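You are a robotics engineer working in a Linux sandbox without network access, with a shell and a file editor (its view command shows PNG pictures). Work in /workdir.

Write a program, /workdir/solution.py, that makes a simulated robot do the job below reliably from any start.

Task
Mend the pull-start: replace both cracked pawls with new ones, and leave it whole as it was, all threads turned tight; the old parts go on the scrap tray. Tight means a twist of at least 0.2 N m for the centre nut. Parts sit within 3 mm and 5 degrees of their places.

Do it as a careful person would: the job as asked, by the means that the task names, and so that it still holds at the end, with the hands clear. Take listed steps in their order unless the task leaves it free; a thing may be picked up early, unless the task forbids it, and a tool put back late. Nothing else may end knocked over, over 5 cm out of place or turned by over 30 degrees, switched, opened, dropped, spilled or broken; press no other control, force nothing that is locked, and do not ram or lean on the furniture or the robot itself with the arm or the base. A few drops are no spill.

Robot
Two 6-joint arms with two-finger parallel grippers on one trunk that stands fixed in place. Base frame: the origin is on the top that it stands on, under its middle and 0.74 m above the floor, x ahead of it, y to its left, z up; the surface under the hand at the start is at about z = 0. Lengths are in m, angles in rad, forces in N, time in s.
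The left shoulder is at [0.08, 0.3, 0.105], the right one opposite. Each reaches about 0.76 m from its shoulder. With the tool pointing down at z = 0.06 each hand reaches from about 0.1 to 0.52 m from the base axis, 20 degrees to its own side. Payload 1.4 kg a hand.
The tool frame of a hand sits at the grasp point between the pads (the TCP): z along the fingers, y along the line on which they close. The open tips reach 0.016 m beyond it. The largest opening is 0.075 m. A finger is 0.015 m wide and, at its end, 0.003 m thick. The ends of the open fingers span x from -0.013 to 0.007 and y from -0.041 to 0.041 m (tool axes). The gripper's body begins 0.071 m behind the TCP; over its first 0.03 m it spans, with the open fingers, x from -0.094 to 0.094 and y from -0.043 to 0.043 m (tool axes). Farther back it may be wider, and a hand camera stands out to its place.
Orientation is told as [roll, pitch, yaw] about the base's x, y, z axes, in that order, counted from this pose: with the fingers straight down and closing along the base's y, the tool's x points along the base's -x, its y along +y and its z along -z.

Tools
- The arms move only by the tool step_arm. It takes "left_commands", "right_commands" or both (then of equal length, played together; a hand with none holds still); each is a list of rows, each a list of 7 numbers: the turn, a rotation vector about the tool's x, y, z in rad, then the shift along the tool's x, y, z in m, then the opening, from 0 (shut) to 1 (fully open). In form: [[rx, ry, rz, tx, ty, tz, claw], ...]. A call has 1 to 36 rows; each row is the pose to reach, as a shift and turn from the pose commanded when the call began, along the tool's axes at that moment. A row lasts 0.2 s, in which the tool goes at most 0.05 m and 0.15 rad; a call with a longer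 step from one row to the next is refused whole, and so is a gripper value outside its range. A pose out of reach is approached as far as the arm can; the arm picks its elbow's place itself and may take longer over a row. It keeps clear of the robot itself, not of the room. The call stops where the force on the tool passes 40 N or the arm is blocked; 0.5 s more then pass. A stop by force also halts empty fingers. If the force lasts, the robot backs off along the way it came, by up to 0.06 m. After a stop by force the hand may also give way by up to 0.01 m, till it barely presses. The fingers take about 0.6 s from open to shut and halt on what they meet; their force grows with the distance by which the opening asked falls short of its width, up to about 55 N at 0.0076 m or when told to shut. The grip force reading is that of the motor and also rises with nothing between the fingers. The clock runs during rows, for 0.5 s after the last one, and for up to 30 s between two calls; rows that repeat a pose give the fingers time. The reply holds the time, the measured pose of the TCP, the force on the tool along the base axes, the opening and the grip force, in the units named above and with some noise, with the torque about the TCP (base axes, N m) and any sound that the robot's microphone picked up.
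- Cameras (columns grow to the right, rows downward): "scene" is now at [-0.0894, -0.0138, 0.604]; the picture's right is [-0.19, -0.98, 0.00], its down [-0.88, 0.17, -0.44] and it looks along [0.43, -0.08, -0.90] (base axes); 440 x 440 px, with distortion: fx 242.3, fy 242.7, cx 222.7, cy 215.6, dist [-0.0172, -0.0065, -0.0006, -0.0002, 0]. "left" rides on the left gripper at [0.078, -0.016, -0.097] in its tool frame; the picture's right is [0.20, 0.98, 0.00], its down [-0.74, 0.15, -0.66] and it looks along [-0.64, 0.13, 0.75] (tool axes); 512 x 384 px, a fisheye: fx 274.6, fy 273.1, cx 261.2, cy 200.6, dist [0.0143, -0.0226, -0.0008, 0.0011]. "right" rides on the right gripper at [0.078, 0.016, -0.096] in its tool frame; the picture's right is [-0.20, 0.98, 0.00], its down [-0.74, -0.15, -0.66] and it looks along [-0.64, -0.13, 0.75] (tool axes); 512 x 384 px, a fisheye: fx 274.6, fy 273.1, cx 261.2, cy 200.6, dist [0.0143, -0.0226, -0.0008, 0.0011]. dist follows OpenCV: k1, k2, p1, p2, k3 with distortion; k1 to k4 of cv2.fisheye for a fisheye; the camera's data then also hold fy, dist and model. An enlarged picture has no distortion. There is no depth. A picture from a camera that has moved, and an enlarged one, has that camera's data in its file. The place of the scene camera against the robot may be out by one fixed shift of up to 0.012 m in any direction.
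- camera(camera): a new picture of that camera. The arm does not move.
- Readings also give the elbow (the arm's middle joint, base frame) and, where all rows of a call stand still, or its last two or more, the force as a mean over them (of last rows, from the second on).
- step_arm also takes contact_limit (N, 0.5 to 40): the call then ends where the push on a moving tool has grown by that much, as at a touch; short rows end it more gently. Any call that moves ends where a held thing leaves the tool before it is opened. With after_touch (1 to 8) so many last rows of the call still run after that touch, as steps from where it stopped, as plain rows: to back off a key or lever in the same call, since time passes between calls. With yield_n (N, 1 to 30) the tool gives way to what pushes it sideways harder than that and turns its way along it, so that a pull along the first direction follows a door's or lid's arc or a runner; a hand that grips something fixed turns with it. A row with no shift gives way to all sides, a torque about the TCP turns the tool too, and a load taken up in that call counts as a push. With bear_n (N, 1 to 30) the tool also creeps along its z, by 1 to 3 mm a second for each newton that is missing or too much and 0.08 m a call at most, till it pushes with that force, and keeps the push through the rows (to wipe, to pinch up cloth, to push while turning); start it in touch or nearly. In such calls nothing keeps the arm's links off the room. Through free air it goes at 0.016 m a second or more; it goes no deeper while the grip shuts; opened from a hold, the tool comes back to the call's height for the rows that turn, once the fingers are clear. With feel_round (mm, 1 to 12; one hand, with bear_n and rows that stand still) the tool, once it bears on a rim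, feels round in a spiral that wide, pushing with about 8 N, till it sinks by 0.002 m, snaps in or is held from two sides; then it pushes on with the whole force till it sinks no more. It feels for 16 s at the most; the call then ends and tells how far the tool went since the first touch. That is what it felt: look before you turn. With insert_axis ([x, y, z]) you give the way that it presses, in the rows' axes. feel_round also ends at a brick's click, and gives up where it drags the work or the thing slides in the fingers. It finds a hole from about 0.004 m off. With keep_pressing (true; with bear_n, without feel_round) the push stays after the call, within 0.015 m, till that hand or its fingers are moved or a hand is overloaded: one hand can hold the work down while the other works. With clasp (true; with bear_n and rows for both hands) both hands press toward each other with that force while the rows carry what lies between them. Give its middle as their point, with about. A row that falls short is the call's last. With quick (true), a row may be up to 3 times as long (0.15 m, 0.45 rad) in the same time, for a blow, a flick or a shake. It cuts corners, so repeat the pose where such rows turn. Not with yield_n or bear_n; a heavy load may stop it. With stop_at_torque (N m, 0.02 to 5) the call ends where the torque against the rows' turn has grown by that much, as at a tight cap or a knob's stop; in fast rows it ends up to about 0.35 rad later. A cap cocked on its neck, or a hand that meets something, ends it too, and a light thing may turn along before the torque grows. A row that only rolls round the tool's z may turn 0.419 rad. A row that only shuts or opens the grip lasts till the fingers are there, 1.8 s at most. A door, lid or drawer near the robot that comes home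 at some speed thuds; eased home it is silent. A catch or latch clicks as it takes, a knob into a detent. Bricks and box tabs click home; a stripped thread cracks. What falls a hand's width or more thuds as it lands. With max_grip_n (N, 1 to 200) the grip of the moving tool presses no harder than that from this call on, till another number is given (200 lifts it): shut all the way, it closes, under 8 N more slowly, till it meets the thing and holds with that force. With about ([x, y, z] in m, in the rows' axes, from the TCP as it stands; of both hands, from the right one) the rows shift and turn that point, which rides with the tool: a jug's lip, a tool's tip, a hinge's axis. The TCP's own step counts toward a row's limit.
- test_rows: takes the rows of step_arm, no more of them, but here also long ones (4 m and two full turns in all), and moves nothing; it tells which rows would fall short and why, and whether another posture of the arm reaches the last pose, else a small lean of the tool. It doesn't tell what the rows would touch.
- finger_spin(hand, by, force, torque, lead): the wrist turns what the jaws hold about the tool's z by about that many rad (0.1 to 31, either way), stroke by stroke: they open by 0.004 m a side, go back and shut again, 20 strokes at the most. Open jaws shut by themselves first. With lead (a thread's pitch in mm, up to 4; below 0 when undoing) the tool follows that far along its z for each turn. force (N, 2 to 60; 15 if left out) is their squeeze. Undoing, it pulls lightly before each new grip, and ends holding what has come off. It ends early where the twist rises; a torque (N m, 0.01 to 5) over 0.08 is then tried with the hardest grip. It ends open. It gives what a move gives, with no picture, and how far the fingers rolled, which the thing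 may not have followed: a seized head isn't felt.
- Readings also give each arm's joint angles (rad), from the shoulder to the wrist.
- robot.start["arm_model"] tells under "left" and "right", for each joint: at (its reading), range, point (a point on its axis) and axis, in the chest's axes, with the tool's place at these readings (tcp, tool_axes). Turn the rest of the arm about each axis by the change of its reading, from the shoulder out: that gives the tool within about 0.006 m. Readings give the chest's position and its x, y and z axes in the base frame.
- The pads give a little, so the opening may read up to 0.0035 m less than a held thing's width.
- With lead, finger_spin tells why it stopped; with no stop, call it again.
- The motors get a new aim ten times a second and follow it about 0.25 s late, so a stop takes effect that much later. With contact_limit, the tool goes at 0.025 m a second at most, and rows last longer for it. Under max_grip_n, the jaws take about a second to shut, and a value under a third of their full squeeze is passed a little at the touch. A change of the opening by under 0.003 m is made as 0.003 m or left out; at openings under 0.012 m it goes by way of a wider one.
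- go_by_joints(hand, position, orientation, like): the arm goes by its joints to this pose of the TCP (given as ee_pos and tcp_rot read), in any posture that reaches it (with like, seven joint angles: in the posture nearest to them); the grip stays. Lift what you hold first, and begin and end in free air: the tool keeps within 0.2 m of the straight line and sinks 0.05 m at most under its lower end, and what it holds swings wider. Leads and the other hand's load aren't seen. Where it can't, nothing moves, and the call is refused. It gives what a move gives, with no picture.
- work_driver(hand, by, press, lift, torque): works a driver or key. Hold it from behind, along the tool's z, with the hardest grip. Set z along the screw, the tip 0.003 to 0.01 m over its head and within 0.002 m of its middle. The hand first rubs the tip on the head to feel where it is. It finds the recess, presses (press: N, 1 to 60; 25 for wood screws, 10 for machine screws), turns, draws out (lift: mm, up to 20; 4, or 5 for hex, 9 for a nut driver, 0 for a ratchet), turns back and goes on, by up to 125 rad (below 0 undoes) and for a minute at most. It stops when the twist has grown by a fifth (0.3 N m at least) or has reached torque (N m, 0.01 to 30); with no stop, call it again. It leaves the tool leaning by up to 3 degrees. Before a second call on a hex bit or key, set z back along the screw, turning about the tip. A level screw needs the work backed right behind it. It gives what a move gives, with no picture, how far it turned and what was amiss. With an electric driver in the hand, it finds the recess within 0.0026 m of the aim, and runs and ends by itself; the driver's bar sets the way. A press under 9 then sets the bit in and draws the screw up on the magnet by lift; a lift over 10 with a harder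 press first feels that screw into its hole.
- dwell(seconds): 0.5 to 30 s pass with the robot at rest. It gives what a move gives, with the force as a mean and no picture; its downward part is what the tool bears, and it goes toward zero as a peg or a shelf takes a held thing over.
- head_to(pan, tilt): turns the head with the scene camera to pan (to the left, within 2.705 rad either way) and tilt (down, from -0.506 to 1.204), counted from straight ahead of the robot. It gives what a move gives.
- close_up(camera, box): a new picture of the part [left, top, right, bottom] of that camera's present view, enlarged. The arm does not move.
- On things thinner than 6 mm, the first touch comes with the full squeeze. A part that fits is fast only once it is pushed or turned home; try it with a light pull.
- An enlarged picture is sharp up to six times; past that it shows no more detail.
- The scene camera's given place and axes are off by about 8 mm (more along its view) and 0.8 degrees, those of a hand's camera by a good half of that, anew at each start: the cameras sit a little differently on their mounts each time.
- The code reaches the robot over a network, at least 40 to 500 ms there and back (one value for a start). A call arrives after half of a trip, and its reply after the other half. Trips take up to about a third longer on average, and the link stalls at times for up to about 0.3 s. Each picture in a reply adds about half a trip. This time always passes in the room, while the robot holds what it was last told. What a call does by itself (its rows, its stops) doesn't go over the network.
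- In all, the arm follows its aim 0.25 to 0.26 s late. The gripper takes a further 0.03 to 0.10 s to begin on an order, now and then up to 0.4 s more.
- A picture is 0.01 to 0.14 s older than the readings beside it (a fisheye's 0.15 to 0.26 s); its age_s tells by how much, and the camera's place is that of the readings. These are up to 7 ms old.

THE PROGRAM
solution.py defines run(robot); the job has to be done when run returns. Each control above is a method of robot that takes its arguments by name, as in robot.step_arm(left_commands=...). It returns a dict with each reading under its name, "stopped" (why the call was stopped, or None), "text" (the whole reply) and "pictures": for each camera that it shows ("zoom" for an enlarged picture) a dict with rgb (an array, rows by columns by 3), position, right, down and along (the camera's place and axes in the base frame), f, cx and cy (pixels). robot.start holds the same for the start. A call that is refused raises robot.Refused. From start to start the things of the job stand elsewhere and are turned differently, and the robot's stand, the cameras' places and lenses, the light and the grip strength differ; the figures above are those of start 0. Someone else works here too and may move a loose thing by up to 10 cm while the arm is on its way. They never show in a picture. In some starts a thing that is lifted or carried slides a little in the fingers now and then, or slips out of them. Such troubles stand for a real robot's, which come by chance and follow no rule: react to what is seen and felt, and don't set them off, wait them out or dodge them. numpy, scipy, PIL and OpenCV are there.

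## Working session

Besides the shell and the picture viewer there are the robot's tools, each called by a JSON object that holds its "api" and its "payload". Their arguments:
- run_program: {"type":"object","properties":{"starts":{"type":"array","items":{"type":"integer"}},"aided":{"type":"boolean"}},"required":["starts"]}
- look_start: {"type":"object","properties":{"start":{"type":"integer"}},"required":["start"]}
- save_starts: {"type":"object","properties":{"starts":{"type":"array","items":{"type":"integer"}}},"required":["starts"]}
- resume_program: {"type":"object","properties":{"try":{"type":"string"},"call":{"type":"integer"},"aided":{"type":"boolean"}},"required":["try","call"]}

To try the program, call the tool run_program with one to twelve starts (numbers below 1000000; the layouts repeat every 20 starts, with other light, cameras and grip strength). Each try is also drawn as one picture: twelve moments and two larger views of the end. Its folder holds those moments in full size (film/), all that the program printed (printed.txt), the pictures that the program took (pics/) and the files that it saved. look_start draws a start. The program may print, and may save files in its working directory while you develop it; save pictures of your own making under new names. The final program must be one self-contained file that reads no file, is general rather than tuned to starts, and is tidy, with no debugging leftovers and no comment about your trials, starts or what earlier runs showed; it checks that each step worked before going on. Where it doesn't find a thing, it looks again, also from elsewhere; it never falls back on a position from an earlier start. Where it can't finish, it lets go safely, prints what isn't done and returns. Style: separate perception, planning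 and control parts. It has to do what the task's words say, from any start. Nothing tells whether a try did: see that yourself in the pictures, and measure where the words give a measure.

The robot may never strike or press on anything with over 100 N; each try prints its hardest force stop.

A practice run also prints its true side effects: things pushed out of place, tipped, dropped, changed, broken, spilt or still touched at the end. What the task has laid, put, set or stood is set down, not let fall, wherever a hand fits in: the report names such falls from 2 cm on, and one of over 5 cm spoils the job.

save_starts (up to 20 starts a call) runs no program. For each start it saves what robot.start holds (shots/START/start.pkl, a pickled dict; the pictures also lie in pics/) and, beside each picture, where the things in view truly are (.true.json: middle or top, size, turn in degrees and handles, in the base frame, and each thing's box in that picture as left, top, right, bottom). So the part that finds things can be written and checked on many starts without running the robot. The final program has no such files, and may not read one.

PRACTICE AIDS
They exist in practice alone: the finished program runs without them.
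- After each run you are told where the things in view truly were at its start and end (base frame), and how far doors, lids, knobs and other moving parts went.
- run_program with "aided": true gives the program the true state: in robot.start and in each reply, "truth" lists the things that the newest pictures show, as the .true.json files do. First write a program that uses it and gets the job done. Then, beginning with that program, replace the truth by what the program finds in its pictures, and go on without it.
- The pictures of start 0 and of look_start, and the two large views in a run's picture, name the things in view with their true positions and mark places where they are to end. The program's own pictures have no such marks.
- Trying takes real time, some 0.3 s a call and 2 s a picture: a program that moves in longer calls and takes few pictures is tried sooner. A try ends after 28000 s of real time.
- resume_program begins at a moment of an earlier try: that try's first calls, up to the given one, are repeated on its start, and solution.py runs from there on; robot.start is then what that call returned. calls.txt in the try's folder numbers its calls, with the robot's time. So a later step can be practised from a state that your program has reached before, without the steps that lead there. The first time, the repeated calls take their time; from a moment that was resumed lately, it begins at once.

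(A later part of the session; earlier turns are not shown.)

View /workdir/runs/038_start2400/film.png

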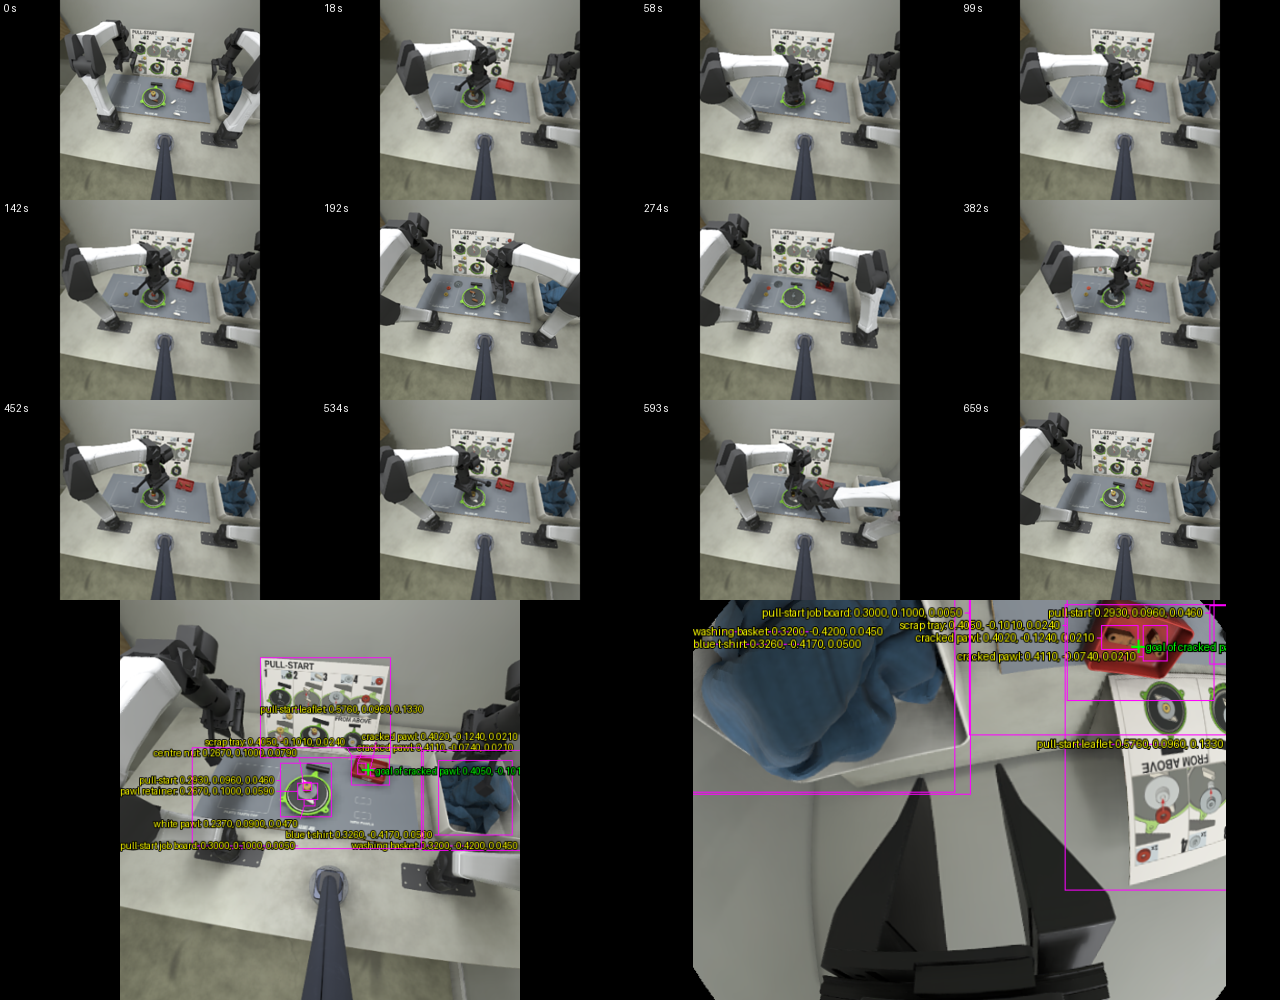

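View /workdir/runs/038_start2401/film.png

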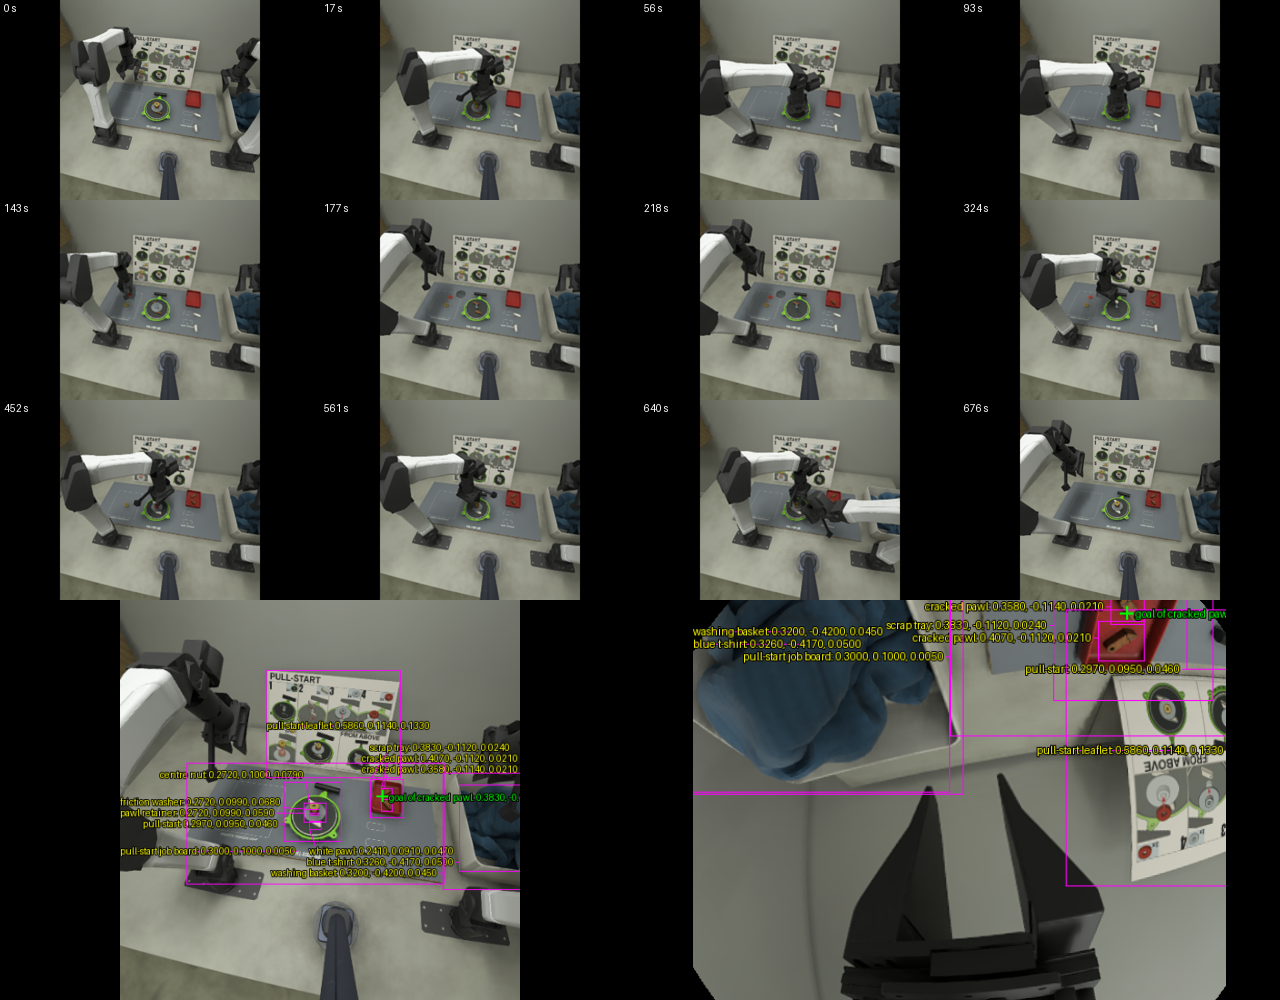

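```bash
cd /workdir; ls runs/038_start2400; tail -5 runs/038_start2400/calls.txt | cut -c1-300; cat src/80_nut.py | grep -v '# DEV'; cat src/90_job.py | grep -v '# DEV'
```

```text
calls.txt
film
film.png
pics
printed.txt
solution.py
428 652.4 s step_arm
429 653.5 s step_arm
430 658.5 s step_arm
431 658.7 s camera
432 658.8 s close_up


# ---------------------------------------------------------------------------------------------
# Control: turning the centre nut
# ---------------------------------------------------------------------------------------------

class NutTurner:
    """Turns the nut on its stud in strokes of the wrist, following the thread and the housing.

    Angles count counterclockwise from above, which is the way that undoes the nut.
    """
    SWING = 115 * DEG              # the wrist's roll to either side
    SHORT_SWING = 20 * DEG         # the same beside the hand that holds the housing
    FAST, SLOW = 0.38, 0.05        # rad a row
    SHUT, OPEN = NUT.width - 5 * MM, NUT.width + 15 * MM
    PRESS = 7                      # N; starts the thread, and keeps the loose housing from sliding
    TIGHT = 0.42                   # N m; the wrist's own friction makes up to 0.12 of this reading

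    def __init__(self, handler):
        self.handler, self.bench = handler, handler.bench
        self.nut, self.housing = self.bench.nut, self.bench.housing
        self.hand = None
        self.loose = False             # whether the nut followed the last pull

    @property
    def height(self):
        return self.nut.pose[2, 3]

    @property
    def nut_on_stud(self):
        pose = self.nut.pose
        return self.nut.carrier is self.housing and self.bench.on_stud(pose[:3, 3]) and tilt_of(pose) < LEANING

    def tool(self, roll, height):
        """The tool's pose on the nut, when the nut's foot is at this height."""
        housing = self.housing.pose
        return flat(*housing[:2, 3], height + NUT.grip[2] + TIP, self.hand.arm.bearing(housing) + roll) @ POINTING_DOWN

    def sweep(self, start, end, height, rise, step):
        """Aims for a roll about the stud that begins and ends gently."""
        arm, rows = self.hand.arm, int(abs(end - start) / step) + 2
        shares = np.r_[(np.arange(rows - 1) + 0.5) / (rows - 1), 1]
        route = [arm.solve(self.tool(start + share * (end - start), height + share * rise)) for share in shares]
        if any(joints is None for joints in route):
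            raise Trouble("the nut is out of reach")
        return arm.led(route)[0]

    def ready(self, roll):
        """Brings the open fingers of the nearer hand round the nut at this roll."""
        handler = self.handler
        if handler.helper is None:
            self.hand = min(handler.hands, key=lambda hand: apart(hand.arm.foot, self.housing.pose))
            handler.use(self.hand)
        arm = self.hand.arm
        if np.linalg.norm((arm.pose - self.tool(roll, self.height))[:3, 3]) > 9 * MM:
            handler.travel(self.hand, raised(self.tool(roll, self.height), 0.02), self.OPEN)
            self.measure()
            arm.move(self.tool(roll, self.height), pace=0.3)
        else:
            aims = [arm.joints + arm.neutral] * 2 + self.sweep(arm.roll(arm.pose), roll, self.height, 0, self.FAST)
            arm.play(aims + aims[-1:], self.OPEN, quick=True)
        self.measure()
        arm.home_in(self.tool(roll, self.height), 1.5 * MM)

    def measure(self):
        """Sees where the housing has crept to, and how high the nut is on the stud."""
        if not self.hand.look():
            raise Lost(self.housing)
        view = self.hand.enlarge(self.nut.middle, 0.025)
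        for height in np.r_[self.height, np.linspace(NUT_SEAT[2, 3], STUD_TOP, 5)]:
            fit = NUT.outline.match(view, raised(self.housing.pose, height), spread(0.3, [0.3, 0.3, 3]),
                                    hidden=self.hand.hidden(), first_reach=2.5)
            if fit.support > SURE:
                miss = fit.pose[2, 3] - self.height
                self.nut.local = shift(z=self.height + miss * (0.5 if abs(miss) < 0.5 * MM else 1))
                return
        raise Lost(self.nut)

    def grip(self, opening):
        self.housing.touched = True
        self.hand.arm.set_opening(opening, max_grip_n=200)
        if self.hand.arm.opening < NUT.width - 3.5 * MM:
            raise Lost(self.nut)

    def roll(self, start, end, step, press=0.0, rest=1):
        """Turns the gripped nut from one roll of the wrist to another, along its thread."""
        arm, rise = self.hand.arm, PITCH * (end - start) / (2 * np.pi)
        aims = [arm.joints + arm.neutral] * (2 if press else 0) + self.sweep(start, end, self.height, rise, step)
        done = arm.play(list(np.array(aims + aims[-1:] * rest) + arm.pressing(press)), quick=True)
        if not done:
            raise Hindered("a turn of the nut was stopped")
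        self.nut.local = shift(z=max(self.height + rise, NUT_SEAT[2, 3] - 0.5 * MM))

    # -- Undoing

    def undo(self):
        """One stroke outward, unless the nut only rests on the stud; true when it has come off."""
        if not self.nut_on_stud:
            return True
        self.ready(0 if self.loose else -self.SWING)
        self.grip(self.SHUT)
        if not self.loose:
            self.roll(-self.SWING, self.SWING, self.FAST, self.PRESS)
        self.loose = (self.loose or self.height >= THREAD_START[2, 3]) and self.comes_off()
        if not self.loose:
            return False
        arm = self.hand.arm
        self.nut.settle(flat(*carry(arm.pose, UP * TIP) - NUT.grip, yaw_of(arm.pose @ POINTING_DOWN)), arm)
        arm.set_opening(0, max_grip_n=Handler.GRIP_FORCE)
        self.handler.lift_off(self.hand, self.nut)
        return True

    def comes_off(self):
        """Pulls lightly at the gripped nut and tells whether it follows."""
        arm = self.hand.arm
        arm.play([arm.joints + arm.neutral])
        before = arm.pose
        arm.play(arm.led([arm.solve(raised(before, 4 * MM))])[0] * 2)
        return arm.pose[2, 3] - before[2, 3] > 1.1 * MM

    # -- Doing up

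    def run_down(self):
        """One stroke inward; true when the nut is so near its seat that it might drag the housing round."""
        self.ready(self.SWING)
        angle = min(2 * self.SWING, 2 * np.pi * (self.height - NUT_SEAT[2, 3]) / PITCH)
        if angle < 40 * DEG:
            return True
        starting = self.height > THREAD_START[2, 3] - PITCH
        self.grip(self.SHUT)
        self.roll(self.SWING, self.SWING - angle, self.FAST * (0.5 if starting else 1), self.PRESS)
        return False

    def tighten(self):
        """Twists the nut home against the other hand's hold; true when it is tight and the housing in place."""
        middle, twists = self.hold_housing(), [0.0]
        for _ in range(10):
            roll = middle + self.SHORT_SWING
            self.ready(roll)
            self.grip(0)
            while roll > middle - self.SHORT_SWING + DEG and not self.is_tight(twists):
                end = max(roll - (4 if twists[-1] > 0.2 else 10) * DEG, middle - self.SHORT_SWING)
                self.roll(roll, end, self.SLOW, rest=5)
                roll, twists = end, twists + [self.hand.arm.moment[2]]
            if self.is_tight(twists):
                self.hand.arm.play([self.hand.arm.joints + self.hand.arm.neutral] * 2)
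                self.handler.park()
                return not self.put_housing_back()
        return False

    def is_tight(self, twists):
        """Whether the twist has passed its mark, or stays well over what is asked while the hold gives."""
        return twists[-1] > self.TIGHT or min(twists[-4:]) > 0.8 * self.TIGHT

    def hold_housing(self):
        """Has the other hand hold the housing by a lug; returns the roll at which the hands keep clear."""
        handler = self.handler
        handler.park()
        handler.survey_housing()
        self.hand, helper = sorted(handler.hands, key=lambda hand: apart(hand.arm.foot, self.housing.pose))
        arm = helper.arm
        handler.use(helper)
        lug = max(LUGS, key=lambda lug: arm.margin(self.housing.pose @ lug @ LUG_GRIP))
        handler.travel(helper, raised(self.housing.pose @ lug @ LUG_GRIP, 0.07), LUG_WIDTH + 14 * MM)
        helper.look()
        arm.move(raised(self.housing.pose @ lug @ LUG_GRIP, 0.03), pace=0.4)
        if not helper.look():
            raise Lost(self.housing)
        tool = self.housing.pose @ lug @ LUG_GRIP
        self.housing.touched = True
        if arm.lower(tool) > 5 * MM:
            raise Hindered("the fingers do not get round the housing's lug")
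        arm.home_in(tool, MM)
        arm.set_opening(0, max_grip_n=40)
        if abs(arm.opening - LUG_WIDTH) > 4 * MM:
            raise Hindered("the housing's lug was missed")
        handler.at_work, handler.helper = self.hand, helper
        across = yaw_of(self.housing.pose @ lug) + np.pi / 2 - self.hand.arm.bearing(self.housing.pose)
        return wrap(2 * across) / 2

    def put_housing_back(self):
        """Turns and slides the housing back by its tight nut if it has strayed far; true if it had."""
        self.handler.survey_housing()
        home = self.bench.board
        askew = np.clip(yaw_of(inverse(home) @ self.housing.pose), -50 * DEG, 50 * DEG)
        if abs(askew) < 20 * DEG and apart(home, self.housing.pose) < 0.03:
            return False
        self.ready(askew / 2)
        self.grip(0)
        self.roll(askew / 2, -askew / 2, self.SLOW)
        arm = self.hand.arm
        before = arm.pose
        arm.follow(arm.route(shift(*(home - self.housing.pose)[:2, 3]) @ before, 0.15), free=False)
        self.housing.pose = shift(*(arm.pose - before)[:2, 3]) @ self.housing.pose @ turn(UP * -askew)
        return True


# ---------------------------------------------------------------------------------------------
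# Planning: the steps of the job
# ---------------------------------------------------------------------------------------------

class Job:
    """The steps in the leaflet's order."""

    def __init__(self, robot):
        self.head = Head(robot)
        self.arms = [Arm(robot, side) for side in ("left", "right")]
        self.bench = self.handler = self.turner = None

    def steps(self):
        return [("find the parts", self.take_stock),
                ("undo the centre nut", self.undo_nut),
                ("set the nut aside", lambda: self.set_aside(self.bench.nut, 0.005, 0.19)),
                ("take the washer off", lambda: self.set_aside(self.bench.washer, 0.055, 0.19)),
                ("take the retainer off", lambda: self.set_aside(self.bench.retainer, 0.10, 0.145)),
                ("scrap the first cracked pawl", lambda: self.scrap(0)),
                ("scrap the second cracked pawl", lambda: self.scrap(1)),
                ("fit the first new pawl", lambda: self.fit(self.bench.new_pawls[0], PAWL_SEATS[1], PIN_TOP)),
                ("fit the second new pawl", lambda: self.fit(self.bench.new_pawls[1], PAWL_SEATS[0], PIN_TOP)),
                ("fit the retainer", lambda: self.fit(self.bench.retainer, RETAINER_SEAT, STUD_TOP)),
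                ("fit the washer", lambda: self.fit(self.bench.washer, WASHER_SEAT, STUD_TOP)),
                ("start the nut", lambda: self.fit(self.bench.nut, THREAD_START, STUD_TOP)),
                ("run the nut down", self.run_nut_down),
                ("tighten the nut", lambda: self.handler.persist(self.turner.tighten, 8))]

    def take_stock(self):
        for arm in self.arms:
            route = arm.route(raised(arm.pose, 0.075) @ turn([0, -25 * DEG, 0]))
            arm.follow(route + arm.route(parking_pose(arm), since=route[-1]))
        for _ in self.head.angles():
            pose = self.head.find_housing()
            if pose is None:
                continue
            bench = self.bench = Bench(pose)
            beside = pose @ shift(0, -0.2)
            trays = list(islice(self.head.find(bench, TRAY, beside, []), 1))
            pawls = list(islice(self.head.find(bench, NEW_PAWL, beside @ shift(-0.1), []), 2))
            if trays and len(pawls) == 2:
                bench.tray, bench.new_pawls = Thing(TRAY, trays[0]), [Thing(NEW_PAWL, pawl) for pawl in pawls]
                self.handler = Handler(self.head, self.arms, bench)
                self.turner = NutTurner(self.handler)
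                return
        raise Trouble("the pull-start, the scrap tray and two new pawls are not all to be seen")

    def undo_nut(self):
        self.handler.persist(self.turner.undo, 20)

    def set_aside(self, part, x, y):
        """Lays a part on the board's field for parts taken off, near this place beside the housing."""
        self.handler.bring(part, Clearing(self.bench, carry(self.bench.board, (x, y, 0))))

    def scrap(self, number):
        self.handler.bring(self.bench.old_pawls[number], TrayFloor(self.bench))

    def fit(self, part, local, post_top):
        self.handler.bring(part, Seat(self.bench, local, post_top))

    def run_nut_down(self):
        def stroke():
            if not self.turner.nut_on_stud:
                self.fit(self.bench.nut, THREAD_START, STUD_TOP)
            return self.turner.run_down()
        self.handler.persist(stroke, 20)

    def clear_hands(self):
        def park():
            self.handler.park()
            return True
        if self.handler is not None:
            self.handler.persist(park, 3)


def run(robot):
    job = Job(robot)
    steps = job.steps()
    for number, (name, step) in enumerate(steps):
        try:
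            step()
        except Exception as trouble:
            print(f"Could not {name}: {trouble}.")
            print("Not done: " + "; ".join(name for name, _ in steps[number:]) + ".")
            break
    else:
        print("Both pawls are replaced and the nut is tight.")
    try:
        job.clear_hands()
    except Exception as trouble:
        print(f"Could not take the hands clear: {trouble}.")
```

{"api": "run_program", "payload": {"starts": [2410,2411,2412,2413,2414,2415,2416,2417,2418,2419]}}

```text
start 2410: the program ran to its end; ended at 599 s after 404 calls; force stops 0; side effects: none; picture: runs/039_start2410/film.png
truly, at the start (base frame, m): white pawl middle [0.219, -0.137, 0.017], turned -40.0 degrees; white pawl middle [0.274, -0.063, 0.017], turned -105.0 degrees; pawl retainer middle [0.265, 0.1, 0.059], turned -90.0 degrees; centre nut middle [0.265, 0.1, 0.079], turned -90.0 degrees; cracked pawl middle [0.236, 0.086, 0.047], turned -105.0 degrees; cracked pawl middle [0.294, 0.114, 0.047], turned 75.0 degrees; scrap tray middle [0.366, -0.099, 0.024], turned 103.0 degrees; blue t-shirt middle [0.326, -0.417, 0.05], its own corners (two of the hem, then the upper outer ends) [[0.369, -0.318, 0.006], [0.35, -0.35, 0.005], [0.286, -0.32, 0.034], [0.301, -0.32, 0.008]], the middle of its top edge [0.305, -0.475, 0.082], 12% lying open; washing basket middle [0.32, -0.42, 0.045], turned 0.0 degrees; pull-start job board middle [0.3, 0.1, 0.005], turned -90.0 degrees; pull-start middle [0.291, 0.1, 0.046], turned -90.0 degrees; pull-start leaflet middle [0.577, 0.037, 0.133], turned -91.0 degrees
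truly, at the end (base frame, m): white pawl middle [0.296, 0.114, 0.047], turned 71.0 degrees; white pawl middle [0.236, 0.091, 0.047], turned -110.0 degrees; pawl retainer middle [0.266, 0.102, 0.059], turned -94.0 degrees; friction washer middle [0.266, 0.102, 0.068], turned -94.0 degrees; centre nut middle [0.266, 0.102, 0.079], turned -50.0 degrees; cracked pawl middle [0.359, -0.075, 0.021], turned -32.0 degrees; cracked pawl middle [0.369, -0.122, 0.021], turned 148.0 degrees; scrap tray middle [0.366, -0.099, 0.024], turned 103.0 degrees; blue t-shirt middle [0.326, -0.417, 0.05], its own corners (two of the hem, then the upper outer ends) [[0.369, -0.318, 0.006], [0.35, -0.35, 0.005], [0.286, -0.32, 0.034], [0.301, -0.32, 0.008]], the middle of its top edge [0.305, -0.475, 0.082], 12% lying open; washing basket middle [0.32, -0.42, 0.045], turned 0.0 degrees; pull-start middle [0.292, 0.1, 0.046], turned -94.0 degrees; pull-start job board middle [0.3, 0.1, 0.005], turned -90.0 degrees; pull-start leaflet middle [0.577, 0.037, 0.133], turned -91.0 degrees
Both pawls are replaced and the nut is tight.

start 2411: the program ran to its end; ended at 703 s after 429 calls; force stops 0; side effects: none; picture: runs/039_start2411/film.png
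truly, at the start (base frame, m): white pawl middle [0.151, -0.099, 0.017], turned -76.0 degrees; white pawl middle [0.235, -0.103, 0.017], turned -39.0 degrees; pawl retainer middle [0.265, 0.1, 0.059], turned -90.0 degrees; centre nut middle [0.265, 0.1, 0.079], turned -90.0 degrees; cracked pawl middle [0.236, 0.086, 0.047], turned -105.0 degrees; cracked pawl middle [0.294, 0.114, 0.047], turned 75.0 degrees; scrap tray middle [0.411, -0.118, 0.024], turned -106.0 degrees; blue t-shirt middle [0.326, -0.417, 0.05], its own corners (two of the hem, then the upper outer ends) [[0.369, -0.318, 0.006], [0.35, -0.35, 0.005], [0.286, -0.32, 0.034], [0.301, -0.32, 0.008]], the middle of its top edge [0.305, -0.475, 0.082], 12% lying open; washing basket middle [0.32, -0.42, 0.045], turned 0.0 degrees; pull-start job board middle [0.3, 0.1, 0.005], turned -90.0 degrees; pull-start middle [0.291, 0.1, 0.046], turned -90.0 degrees; pull-start leaflet middle [0.58, 0.1, 0.133], turned -90.0 degrees
truly, at the end (base frame, m): white pawl middle [0.238, 0.092, 0.047], turned -113.0 degrees; white pawl middle [0.299, 0.111, 0.047], turned 66.0 degrees; pawl retainer middle [0.268, 0.101, 0.059], turned -98.0 degrees; friction washer middle [0.269, 0.102, 0.068], turned -97.0 degrees; centre nut middle [0.268, 0.102, 0.079], turned -55.0 degrees; cracked pawl middle [0.418, -0.094, 0.021], turned -151.0 degrees; cracked pawl middle [0.404, -0.14, 0.021], turned 74.0 degrees; scrap tray middle [0.411, -0.118, 0.024], turned -106.0 degrees; blue t-shirt middle [0.326, -0.417, 0.05], its own corners (two of the hem, then the upper outer ends) [[0.369, -0.318, 0.006], [0.35, -0.35, 0.005], [0.286, -0.32, 0.034], [0.301, -0.32, 0.008]], the middle of its top edge [0.305, -0.475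, 0.082], 12% lying open; washing basket middle [0.32, -0.42, 0.045], turned 0.0 degrees; pull-start middle [0.294, 0.098, 0.046], turned -98.0 degrees; pull-start job board middle [0.3, 0.1, 0.005], turned -90.0 degrees; pull-start leaflet middle [0.58, 0.1, 0.133], turned -90.0 degrees
Both pawls are replaced and the nut is tight.

start 2412: the program ran to its end; ended at 694 s after 450 calls; force stops 0; side effects: none; picture: runs/039_start2412/film.png
truly, at the start (base frame, m): white pawl middle [0.221, -0.083, 0.017], turned 48.0 degrees; white pawl middle [0.325, -0.046, 0.017], turned 97.0 degrees; pawl retainer middle [0.315, 0.15, 0.059], turned -90.0 degrees; friction washer middle [0.315, 0.15, 0.068], turned -90.0 degrees; centre nut middle [0.315, 0.15, 0.079], turned -90.0 degrees; cracked pawl middle [0.286, 0.136, 0.047], turned -105.0 degrees; cracked pawl middle [0.344, 0.164, 0.047], turned 75.0 degrees; scrap tray middle [0.425, -0.055, 0.024], turned -90.0 degrees; blue t-shirt middle [0.376, -0.367, 0.049], its own corners (two of the hem, then the upper outer ends) [[0.419, -0.268, 0.006], [0.4, -0.3, 0.005], [0.336, -0.27, 0.035], [0.351, -0.27, 0.008]], the middle of its top edge [0.354, -0.426, 0.082], 12% lying open; washing basket middle [0.37, -0.37, 0.045], turned 0.0 degrees; pull-start middle [0.341, 0.15, 0.046], turned -90.0 degrees; pull-start job board middle [0.35, 0.15, 0.005], turned -90.0 degrees; pull-start leaflet middle [0.633, 0.134, 0.133], turned -92.0 degrees
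truly, at the end (base frame, m): white pawl middle [0.348, 0.161, 0.047], turned 68.0 degrees; white pawl middle [0.288, 0.139, 0.047], turned -111.0 degrees; pawl retainer middle [0.318, 0.15, 0.059], turned -96.0 degrees; friction washer middle [0.318, 0.15, 0.068], turned -96.0 degrees; centre nut middle [0.318, 0.15, 0.079], turned 167.0 degrees; cracked pawl middle [0.429, -0.032, 0.021], turned -47.0 degrees; cracked pawl middle [0.423, -0.079, 0.021], turned 135.0 degrees; scrap tray middle [0.425, -0.055, 0.024], turned -90.0 degrees; blue t-shirt middle [0.376, -0.367, 0.05], its own corners (two of the hem, then the upper outer ends) [[0.419, -0.268, 0.006], [0.4, -0.3, 0.005], [0.336, -0.27, 0.034], [0.351, -0.27, 0.008]], the middle of its top edge [0.354, -0.426, 0.082], 12% lying open; washing basket middle [0.37, -0.37, 0.045], turned 0.0 degrees; pull-start middle [0.344, 0.147, 0.046], turned -97.0 degrees; pull-start job board middle [0.35, 0.15, 0.005], turned -90.0 degrees; pull-start leaflet middle [0.633, 0.134, 0.133], turned -92.0 degrees
Both pawls are replaced and the nut is tight.

start 2413: the program ran to its end; ended at 655 s after 398 calls; force stops 0; side effects: none; picture: runs/039_start2413/film.png
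truly, at the start (base frame, m): white pawl middle [0.171, -0.062, 0.017], turned -46.0 degrees; white pawl middle [0.25, -0.099, 0.017], turned -43.0 degrees; pawl retainer middle [0.265, 0.1, 0.059], turned -90.0 degrees; friction washer middle [0.265, 0.1, 0.068], turned -90.0 degrees; centre nut middle [0.265, 0.1, 0.079], turned -90.0 degrees; cracked pawl middle [0.236, 0.086, 0.047], turned -105.0 degrees; cracked pawl middle [0.294, 0.114, 0.047], turned 75.0 degrees; scrap tray middle [0.375, -0.105, 0.024], turned -90.0 degrees; blue t-shirt middle [0.326, -0.417, 0.05], its own corners (two of the hem, then the upper outer ends) [[0.369, -0.318, 0.006], [0.35, -0.35, 0.005], [0.286, -0.32, 0.034], [0.301, -0.32, 0.008]], the middle of its top edge [0.305, -0.475, 0.082], 12% lying open; washing basket middle [0.32, -0.42, 0.045], turned 0.0 degrees; pull-start job board middle [0.3, 0.1, 0.005], turned -90.0 degrees; pull-start middle [0.291, 0.1, 0.046], turned -90.0 degrees; pull-start leaflet middle [0.582, 0.059, 0.133], turned -92.0 degrees
truly, at the end (base frame, m): white pawl middle [0.236, 0.091, 0.047], turned -113.0 degrees; white pawl middle [0.297, 0.11, 0.047], turned 66.0 degrees; pawl retainer middle [0.267, 0.1, 0.059], turned -92.0 degrees; friction washer middle [0.267, 0.1, 0.068], turned -96.0 degrees; centre nut middle [0.267, 0.1, 0.079], turned -67.0 degrees; cracked pawl middle [0.372, -0.079, 0.021], turned -135.0 degrees; cracked pawl middle [0.372, -0.13, 0.021], turned 134.0 degrees; scrap tray middle [0.373, -0.105, 0.024], turned -91.0 degrees; blue t-shirt middle [0.326, -0.417, 0.05], its own corners (two of the hem, then the upper outer ends) [[0.369, -0.318, 0.006], [0.35, -0.35, 0.005], [0.286, -0.32, 0.034], [0.301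, -0.32, 0.008]], the middle of its top edge [0.305, -0.475, 0.082], 12% lying open; washing basket middle [0.32, -0.42, 0.045], turned 0.0 degrees; pull-start middle [0.293, 0.096, 0.046], turned -98.0 degrees; pull-start job board middle [0.3, 0.1, 0.005], turned -90.0 degrees; pull-start leaflet middle [0.582, 0.059, 0.133], turned -92.0 degrees
The nut slipped out of the left hand.
Both pawls are replaced and the nut is tight.

start 2414: the program ran to its end; ended at 625 s after 428 calls; force stops 0; side effects: none; picture: runs/039_start2414/film.png
truly, at the start (base frame, m): white pawl middle [0.284, -0.026, 0.017], turned 8.0 degrees; white pawl middle [0.184, -0.116, 0.017], turned -73.0 degrees; pawl retainer middle [0.265, 0.1, 0.059], turned -90.0 degrees; friction washer middle [0.265, 0.1, 0.068], turned -90.0 degrees; centre nut middle [0.265, 0.1, 0.079], turned -90.0 degrees; cracked pawl middle [0.236, 0.086, 0.047], turned -105.0 degrees; cracked pawl middle [0.294, 0.114, 0.047], turned 75.0 degrees; scrap tray middle [0.375, -0.105, 0.024], turned -90.0 degrees; blue t-shirt middle [0.326, -0.417, 0.05], its own corners (two of the hem, then the upper outer ends) [[0.369, -0.318, 0.006], [0.35, -0.35, 0.005], [0.286, -0.32, 0.034], [0.301, -0.32, 0.008]], the middle of its top edge [0.305, -0.475, 0.082], 12% lying open; washing basket middle [0.32, -0.42, 0.045], turned 0.0 degrees; pull-start leaflet middle [0.573, 0.116, 0.133], turned -92.0 degrees; pull-start job board middle [0.3, 0.1, 0.005], turned -90.0 degrees; pull-start middle [0.291, 0.1, 0.046], turned -90.0 degrees
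truly, at the end (base frame, m): white pawl middle [0.237, 0.093, 0.047], turned -110.0 degrees; white pawl middle [0.296, 0.115, 0.047], turned 70.0 degrees; pawl retainer middle [0.266, 0.103, 0.059], turned -36.0 degrees; friction washer middle [0.267, 0.104, 0.068], turned -96.0 degrees; centre nut middle [0.266, 0.103, 0.079], turned -41.0 degrees; cracked pawl middle [0.375, -0.078, 0.021], turned -135.0 degrees; cracked pawl middle [0.373, -0.13, 0.021], turned 135.0 degrees; scrap tray middle [0.375, -0.105, 0.024], turned -90.0 degrees; blue t-shirt middle [0.326, -0.417, 0.05], its own corners (two of the hem, then the upper outer ends) [[0.369, -0.318, 0.006], [0.35, -0.35, 0.005], [0.286, -0.32, 0.034], [0.301, -0.32, 0.008]], the middle of its top edge [0.305, -0.475, 0.082], 12% lying open; washing basket middle [0.32, -0.42, 0.045], turned 0.0 degrees; pull-start middle [0.292, 0.101, 0.046], turned -95.0 degrees; pull-start job board middle [0.3, 0.1, 0.005], turned -90.0 degrees; pull-start leaflet middle [0.573, 0.116, 0.133], turned -92.0 degrees
The nut slipped out of the left hand.
Both pawls are replaced and the nut is tight.

start 2415: the program ran to its end; ended at 644 s after 374 calls; force stops 0; side effects: none; picture: runs/039_start2415/film.png
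truly, at the start (base frame, m): white pawl middle [0.207, -0.126, 0.017], turned -168.0 degrees; white pawl middle [0.121, -0.033, 0.006], turned -63.0 degrees; pawl retainer middle [0.265, 0.1, 0.059], turned -90.0 degrees; centre nut middle [0.265, 0.1, 0.079], turned -90.0 degrees; cracked pawl middle [0.236, 0.086, 0.047], turned -105.0 degrees; cracked pawl middle [0.294, 0.114, 0.047], turned 75.0 degrees; scrap tray middle [0.325, -0.104, 0.024], turned 152.0 degrees; blue t-shirt middle [0.326, -0.417, 0.05], its own corners (two of the hem, then the upper outer ends) [[0.369, -0.318, 0.006], [0.35, -0.35, 0.005], [0.286, -0.32, 0.034], [0.301, -0.32, 0.008]], the middle of its top edge [0.305, -0.475, 0.082], 12% lying open; washing basket middle [0.32, -0.42, 0.045], turned 0.0 degrees; pull-start job board middle [0.3, 0.1, 0.005], turned -90.0 degrees; pull-start middle [0.291, 0.1, 0.046], turned -90.0 degrees; pull-start leaflet middle [0.576, 0.114, 0.133], turned -89.0 degrees
truly, at the end (base frame, m): white pawl middle [0.3, 0.109, 0.047], turned 65.0 degrees; white pawl middle [0.239, 0.092, 0.047], turned -114.0 degrees; pawl retainer middle [0.269, 0.1, 0.059], turned -99.0 degrees; friction washer middle [0.269, 0.101, 0.068], turned -99.0 degrees; centre nut middle [0.269, 0.101, 0.079], turned -50.0 degrees; cracked pawl middle [0.301, -0.092, 0.021], turned -73.0 degrees; cracked pawl middle [0.347, -0.114, 0.021], turned 108.0 degrees; scrap tray middle [0.325, -0.104, 0.024], turned 152.0 degrees; blue t-shirt middle [0.326, -0.417, 0.05], its own corners (two of the hem, then the upper outer ends) [[0.369, -0.318, 0.006], [0.35, -0.35, 0.005], [0.286, -0.32, 0.034], [0.301, -0.32, 0.008]], the middle of its top edge [0.305, -0.475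, 0.082], 12% lying open; washing basket middle [0.32, -0.42, 0.045], turned 0.0 degrees; pull-start middle [0.295, 0.096, 0.046], turned -100.0 degrees; pull-start job board middle [0.3, 0.1, 0.005], turned -90.0 degrees; pull-start leaflet middle [0.576, 0.114, 0.133], turned -89.0 degrees
Both pawls are replaced and the nut is tight.

start 2416: the program ran to its end; ended at 648 s after 376 calls; force stops 0; side effects: none; picture: runs/039_start2416/film.png
truly, at the start (base frame, m): white pawl middle [0.204, -0.075, 0.017], turned 26.0 degrees; white pawl middle [0.062, -0.088, 0.006], turned -65.0 degrees; pawl retainer middle [0.265, 0.1, 0.059], turned -90.0 degrees; centre nut middle [0.265, 0.1, 0.079], turned -90.0 degrees; cracked pawl middle [0.236, 0.086, 0.047], turned -105.0 degrees; cracked pawl middle [0.294, 0.114, 0.047], turned 75.0 degrees; scrap tray middle [0.375, -0.105, 0.024], turned -90.0 degrees; blue t-shirt middle [0.326, -0.417, 0.05], its own corners (two of the hem, then the upper outer ends) [[0.369, -0.318, 0.006], [0.35, -0.35, 0.005], [0.286, -0.32, 0.034], [0.301, -0.32, 0.008]], the middle of its top edge [0.305, -0.475, 0.082], 12% lying open; washing basket middle [0.32, -0.42, 0.045], turned 0.0 degrees; pull-start job board middle [0.3, 0.1, 0.005], turned -90.0 degrees; pull-start middle [0.291, 0.1, 0.046], turned -90.0 degrees; pull-start leaflet middle [0.575, 0.069, 0.133], turned -88.0 degrees
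truly, at the end (base frame, m): white pawl middle [0.297, 0.112, 0.047], turned 70.0 degrees; white pawl middle [0.237, 0.089, 0.047], turned -110.0 degrees; pawl retainer middle [0.267, 0.101, 0.059], turned -94.0 degrees; friction washer middle [0.267, 0.101, 0.068], turned -95.0 degrees; centre nut middle [0.267, 0.101, 0.079], turned -46.0 degrees; cracked pawl middle [0.374, -0.079, 0.021], turned -135.0 degrees; cracked pawl middle [0.372, -0.13, 0.021], turned 135.0 degrees; scrap tray middle [0.375, -0.105, 0.024], turned -90.0 degrees; blue t-shirt middle [0.326, -0.417, 0.05], its own corners (two of the hem, then the upper outer ends) [[0.369, -0.318, 0.006], [0.35, -0.35, 0.005], [0.286, -0.32, 0.034], [0.301, -0.32, 0.008]], the middle of its top edge [0.305, -0.475, 0.082], 12% lying open; washing basket middle [0.32, -0.42, 0.045], turned 0.0 degrees; pull-start middle [0.293, 0.099, 0.046], turned -95.0 degrees; pull-start job board middle [0.3, 0.1, 0.005], turned -90.0 degrees; pull-start leaflet middle [0.575, 0.069, 0.133], turned -88.0 degrees
Both pawls are replaced and the nut is tight.

start 2417: the program ran to its end; ended at 832 s after 468 calls; force stops 0; side effects: none; picture: runs/039_start2417/film.png
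truly, at the start (base frame, m): white pawl middle [0.117, -0.009, 0.006], turned 71.0 degrees; white pawl middle [0.212, -0.189, 0.017], turned 65.0 degrees; pawl retainer middle [0.315, 0.05, 0.059], turned -90.0 degrees; centre nut middle [0.315, 0.05, 0.079], turned -90.0 degrees; cracked pawl middle [0.286, 0.036, 0.047], turned -105.0 degrees; cracked pawl middle [0.344, 0.064, 0.047], turned 75.0 degrees; scrap tray middle [0.439, -0.14, 0.024], turned -37.0 degrees; blue t-shirt middle [0.376, -0.467, 0.05], its own corners (two of the hem, then the upper outer ends) [[0.419, -0.368, 0.006], [0.4, -0.4, 0.005], [0.336, -0.37, 0.034], [0.351, -0.37, 0.008]], the middle of its top edge [0.355, -0.525, 0.082], 12% lying open; washing basket middle [0.37, -0.47, 0.045], turned 0.0 degrees; pull-start middle [0.341, 0.05, 0.046], turned -90.0 degrees; pull-start job board middle [0.35, 0.05, 0.005], turned -90.0 degrees; pull-start leaflet middle [0.634, 0.05, 0.133], turned -91.0 degrees
truly, at the end (base frame, m): white pawl middle [0.288, 0.04, 0.047], turned -112.0 degrees; white pawl middle [0.349, 0.06, 0.047], turned 67.0 degrees; pawl retainer middle [0.318, 0.049, 0.059], turned -97.0 degrees; friction washer middle [0.319, 0.05, 0.068], turned -38.0 degrees; centre nut middle [0.318, 0.05, 0.079], turned -53.0 degrees; cracked pawl middle [0.46, -0.157, 0.021], turned -172.0 degrees; cracked pawl middle [0.42, -0.126, 0.021], turned -83.0 degrees; scrap tray middle [0.439, -0.14, 0.024], turned -37.0 degrees; blue t-shirt middle [0.376, -0.467, 0.05], its own corners (two of the hem, then the upper outer ends) [[0.419, -0.368, 0.006], [0.4, -0.4, 0.005], [0.336, -0.37, 0.034], [0.351, -0.37, 0.008]], the middle of its top edge [0.355, -0.525, 0.082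], 12% lying open; washing basket middle [0.37, -0.47, 0.045], turned 0.0 degrees; pull-start middle [0.344, 0.047, 0.046], turned -97.0 degrees; pull-start job board middle [0.35, 0.05, 0.005], turned -90.0 degrees; pull-start leaflet middle [0.634, 0.05, 0.133], turned -91.0 degrees
Both pawls are replaced and the nut is tight.

start 2418: the program ran to its end; ended at 681 s after 375 calls; force stops 0; side effects: none; picture: runs/039_start2418/film.png
truly, at the start (base frame, m): white pawl middle [0.178, -0.033, 0.017], turned 178.0 degrees; white pawl middle [0.169, 0.004, 0.017], turned -160.0 degrees; pawl retainer middle [0.265, 0.15, 0.059], turned -90.0 degrees; friction washer middle [0.265, 0.15, 0.068], turned -90.0 degrees; centre nut middle [0.265, 0.15, 0.079], turned -90.0 degrees; cracked pawl middle [0.236, 0.136, 0.047], turned -105.0 degrees; cracked pawl middle [0.294, 0.164, 0.047], turned 75.0 degrees; scrap tray middle [0.335, -0.066, 0.024], turned -111.0 degrees; blue t-shirt middle [0.326, -0.367, 0.05], its own corners (two of the hem, then the upper outer ends) [[0.369, -0.268, 0.006], [0.35, -0.3, 0.005], [0.286, -0.27, 0.035], [0.301, -0.27, 0.008]], the middle of its top edge [0.304, -0.426, 0.082], 12% lying open; washing basket middle [0.32, -0.37, 0.045], turned 0.0 degrees; pull-start job board middle [0.3, 0.15, 0.005], turned -90.0 degrees; pull-start middle [0.291, 0.15, 0.046], turned -90.0 degrees; pull-start leaflet middle [0.58, 0.15, 0.133], turned -90.0 degrees
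truly, at the end (base frame, m): white pawl middle [0.236, 0.142, 0.047], turned -115.0 degrees; white pawl middle [0.297, 0.16, 0.047], turned 65.0 degrees; pawl retainer middle [0.266, 0.151, 0.059], turned -99.0 degrees; friction washer middle [0.266, 0.151, 0.068], turned -92.0 degrees; centre nut middle [0.266, 0.151, 0.079], turned -68.0 degrees; cracked pawl middle [0.344, -0.046, 0.021], turned -67.0 degrees; cracked pawl middle [0.326, -0.088, 0.021], turned -66.0 degrees; scrap tray middle [0.335, -0.066, 0.024], turned -112.0 degrees; blue t-shirt middle [0.326, -0.367, 0.05], its own corners (two of the hem, then the upper outer ends) [[0.369, -0.268, 0.006], [0.35, -0.3, 0.005], [0.286, -0.27, 0.034], [0.301, -0.27, 0.008]], the middle of its top edge [0.304, -0.426, 0.082], 12% lying open; washing basket middle [0.32, -0.37, 0.045], turned 0.0 degrees; pull-start middle [0.292, 0.147, 0.046], turned -99.0 degrees; pull-start job board middle [0.3, 0.15, 0.005], turned -90.0 degrees; pull-start leaflet middle [0.58, 0.15, 0.133], turned -90.0 degrees
Both pawls are replaced and the nut is tight.

start 2419: the program ran to its end; ended at 792 s after 445 calls; force stops 0; side effects: none; picture: runs/039_start2419/film.png
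truly, at the start (base frame, m): white pawl middle [0.165, -0.058, 0.017], turned -32.0 degrees; white pawl middle [0.218, -0.029, 0.017], turned -43.0 degrees; pawl retainer middle [0.265, 0.1, 0.059], turned -90.0 degrees; friction washer middle [0.265, 0.1, 0.068], turned -90.0 degrees; centre nut middle [0.265, 0.1, 0.079], turned -90.0 degrees; cracked pawl middle [0.236, 0.086, 0.047], turned -105.0 degrees; cracked pawl middle [0.294, 0.114, 0.047], turned 75.0 degrees; scrap tray middle [0.375, -0.105, 0.024], turned -90.0 degrees; blue t-shirt middle [0.326, -0.417, 0.05], its own corners (two of the hem, then the upper outer ends) [[0.369, -0.318, 0.006], [0.35, -0.35, 0.005], [0.286, -0.32, 0.034], [0.301, -0.32, 0.008]], the middle of its top edge [0.305, -0.475, 0.082], 12% lying open; washing basket middle [0.32, -0.42, 0.045], turned 0.0 degrees; pull-start job board middle [0.3, 0.1, 0.005], turned -90.0 degrees; pull-start leaflet middle [0.578, 0.125, 0.133], turned -91.0 degrees; pull-start middle [0.291, 0.1, 0.046], turned -90.0 degrees
truly, at the end (base frame, m): white pawl middle [0.298, 0.111, 0.047], turned 66.0 degrees; white pawl middle [0.237, 0.093, 0.047], turned -115.0 degrees; pawl retainer middle [0.268, 0.102, 0.059], turned -100.0 degrees; friction washer middle [0.267, 0.102, 0.068], turned -93.0 degrees; centre nut middle [0.268, 0.102, 0.079], turned -54.0 degrees; cracked pawl middle [0.378, -0.082, 0.021], turned -45.0 degrees; cracked pawl middle [0.373, -0.132, 0.021], turned 135.0 degrees; scrap tray middle [0.375, -0.105, 0.024], turned -90.0 degrees; blue t-shirt middle [0.326, -0.417, 0.05], its own corners (two of the hem, then the upper outer ends) [[0.369, -0.318, 0.006], [0.35, -0.35, 0.005], [0.286, -0.32, 0.034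], [0.301, -0.32, 0.008]], the middle of its top edge [0.305, -0.475, 0.082], 12% lying open; washing basket middle [0.32, -0.42, 0.045], turned 0.0 degrees; pull-start middle [0.293, 0.098, 0.046], turned -100.0 degrees; pull-start job board middle [0.3, 0.1, 0.005], turned -90.0 degrees; pull-start leaflet middle [0.578, 0.125, 0.133], turned -91.0 degrees
Both pawls are replaced and the nut is tight.
```

```bash
cd /workdir && cmp solution.py /tmp/final_038.py && echo same; grep -n "RETAINER" solution.py | head -20; python3 - <<'E'
import glob
from PIL import Image, ImageDraw
runs=sorted(glob.glob('runs/038_start*')+glob.glob('runs/039_start*'))
W=Image.new('RGB',(5*300,4*300))
for i,r in enumerate(runs):
    f=sorted(glob.glob(r+'/pics/*zoom*.png'))[-1]
    im=Image.open(f).convert('RGB').resize((300,300)); ImageDraw.Draw(im).text((3,3),r[-4:],fill=(255,255,0)); W.paste(im,(i%5*300,i//5*300))
W.save('/tmp/ends_039.png')
print(sorted(glob.glob('runs/039_start2414/pics/*'))[-14:])
E
```

```text
same
679:RETAINER = Kind("retainer", Prism(disc(32, 0), 1.2, 1.2, 0, 0, "colour", lambda g, b: g > 0.8 and b > 0.65, 0.6),
697:RETAINER_SEAT, WASHER_SEAT, NUT_SEAT = (shift(z=height * MM) for height in (53, 65, 72))
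699:LOOSE_ON_STUD = {RETAINER.name: RETAINER_SEAT, WASHER.name: WASHER_SEAT, NUT.name: THREAD_START}
799:        self.retainer = Thing(RETAINER, RETAINER_SEAT, self.housing)
2302:                ("fit the retainer", lambda: self.fit(self.bench.retainer, RETAINER_SEAT, STUD_TOP)),
['runs/039_start2414/pics/434_zoom.json', 'runs/039_start2414/pics/434_zoom.png', 'runs/039_start2414/pics/442_left.json', 'runs/039_start2414/pics/442_left.png', 'runs/039_start2414/pics/443_zoom.json', 'runs/039_start2414/pics/443_zoom.png', 'runs/039_start2414/pics/455_left.json', 'runs/039_start2414/pics/455_left.png', 'runs/039_start2414/pics/456_zoom.json', 'runs/039_start2414/pics/456_zoom.png', 'runs/039_start2414/pics/471_scene.json', 'runs/039_start2414/pics/471_scene.png', 'runs/039_start2414/pics/472_zoom.json', 'runs/039_start2414/pics/472_zoom.png']
```

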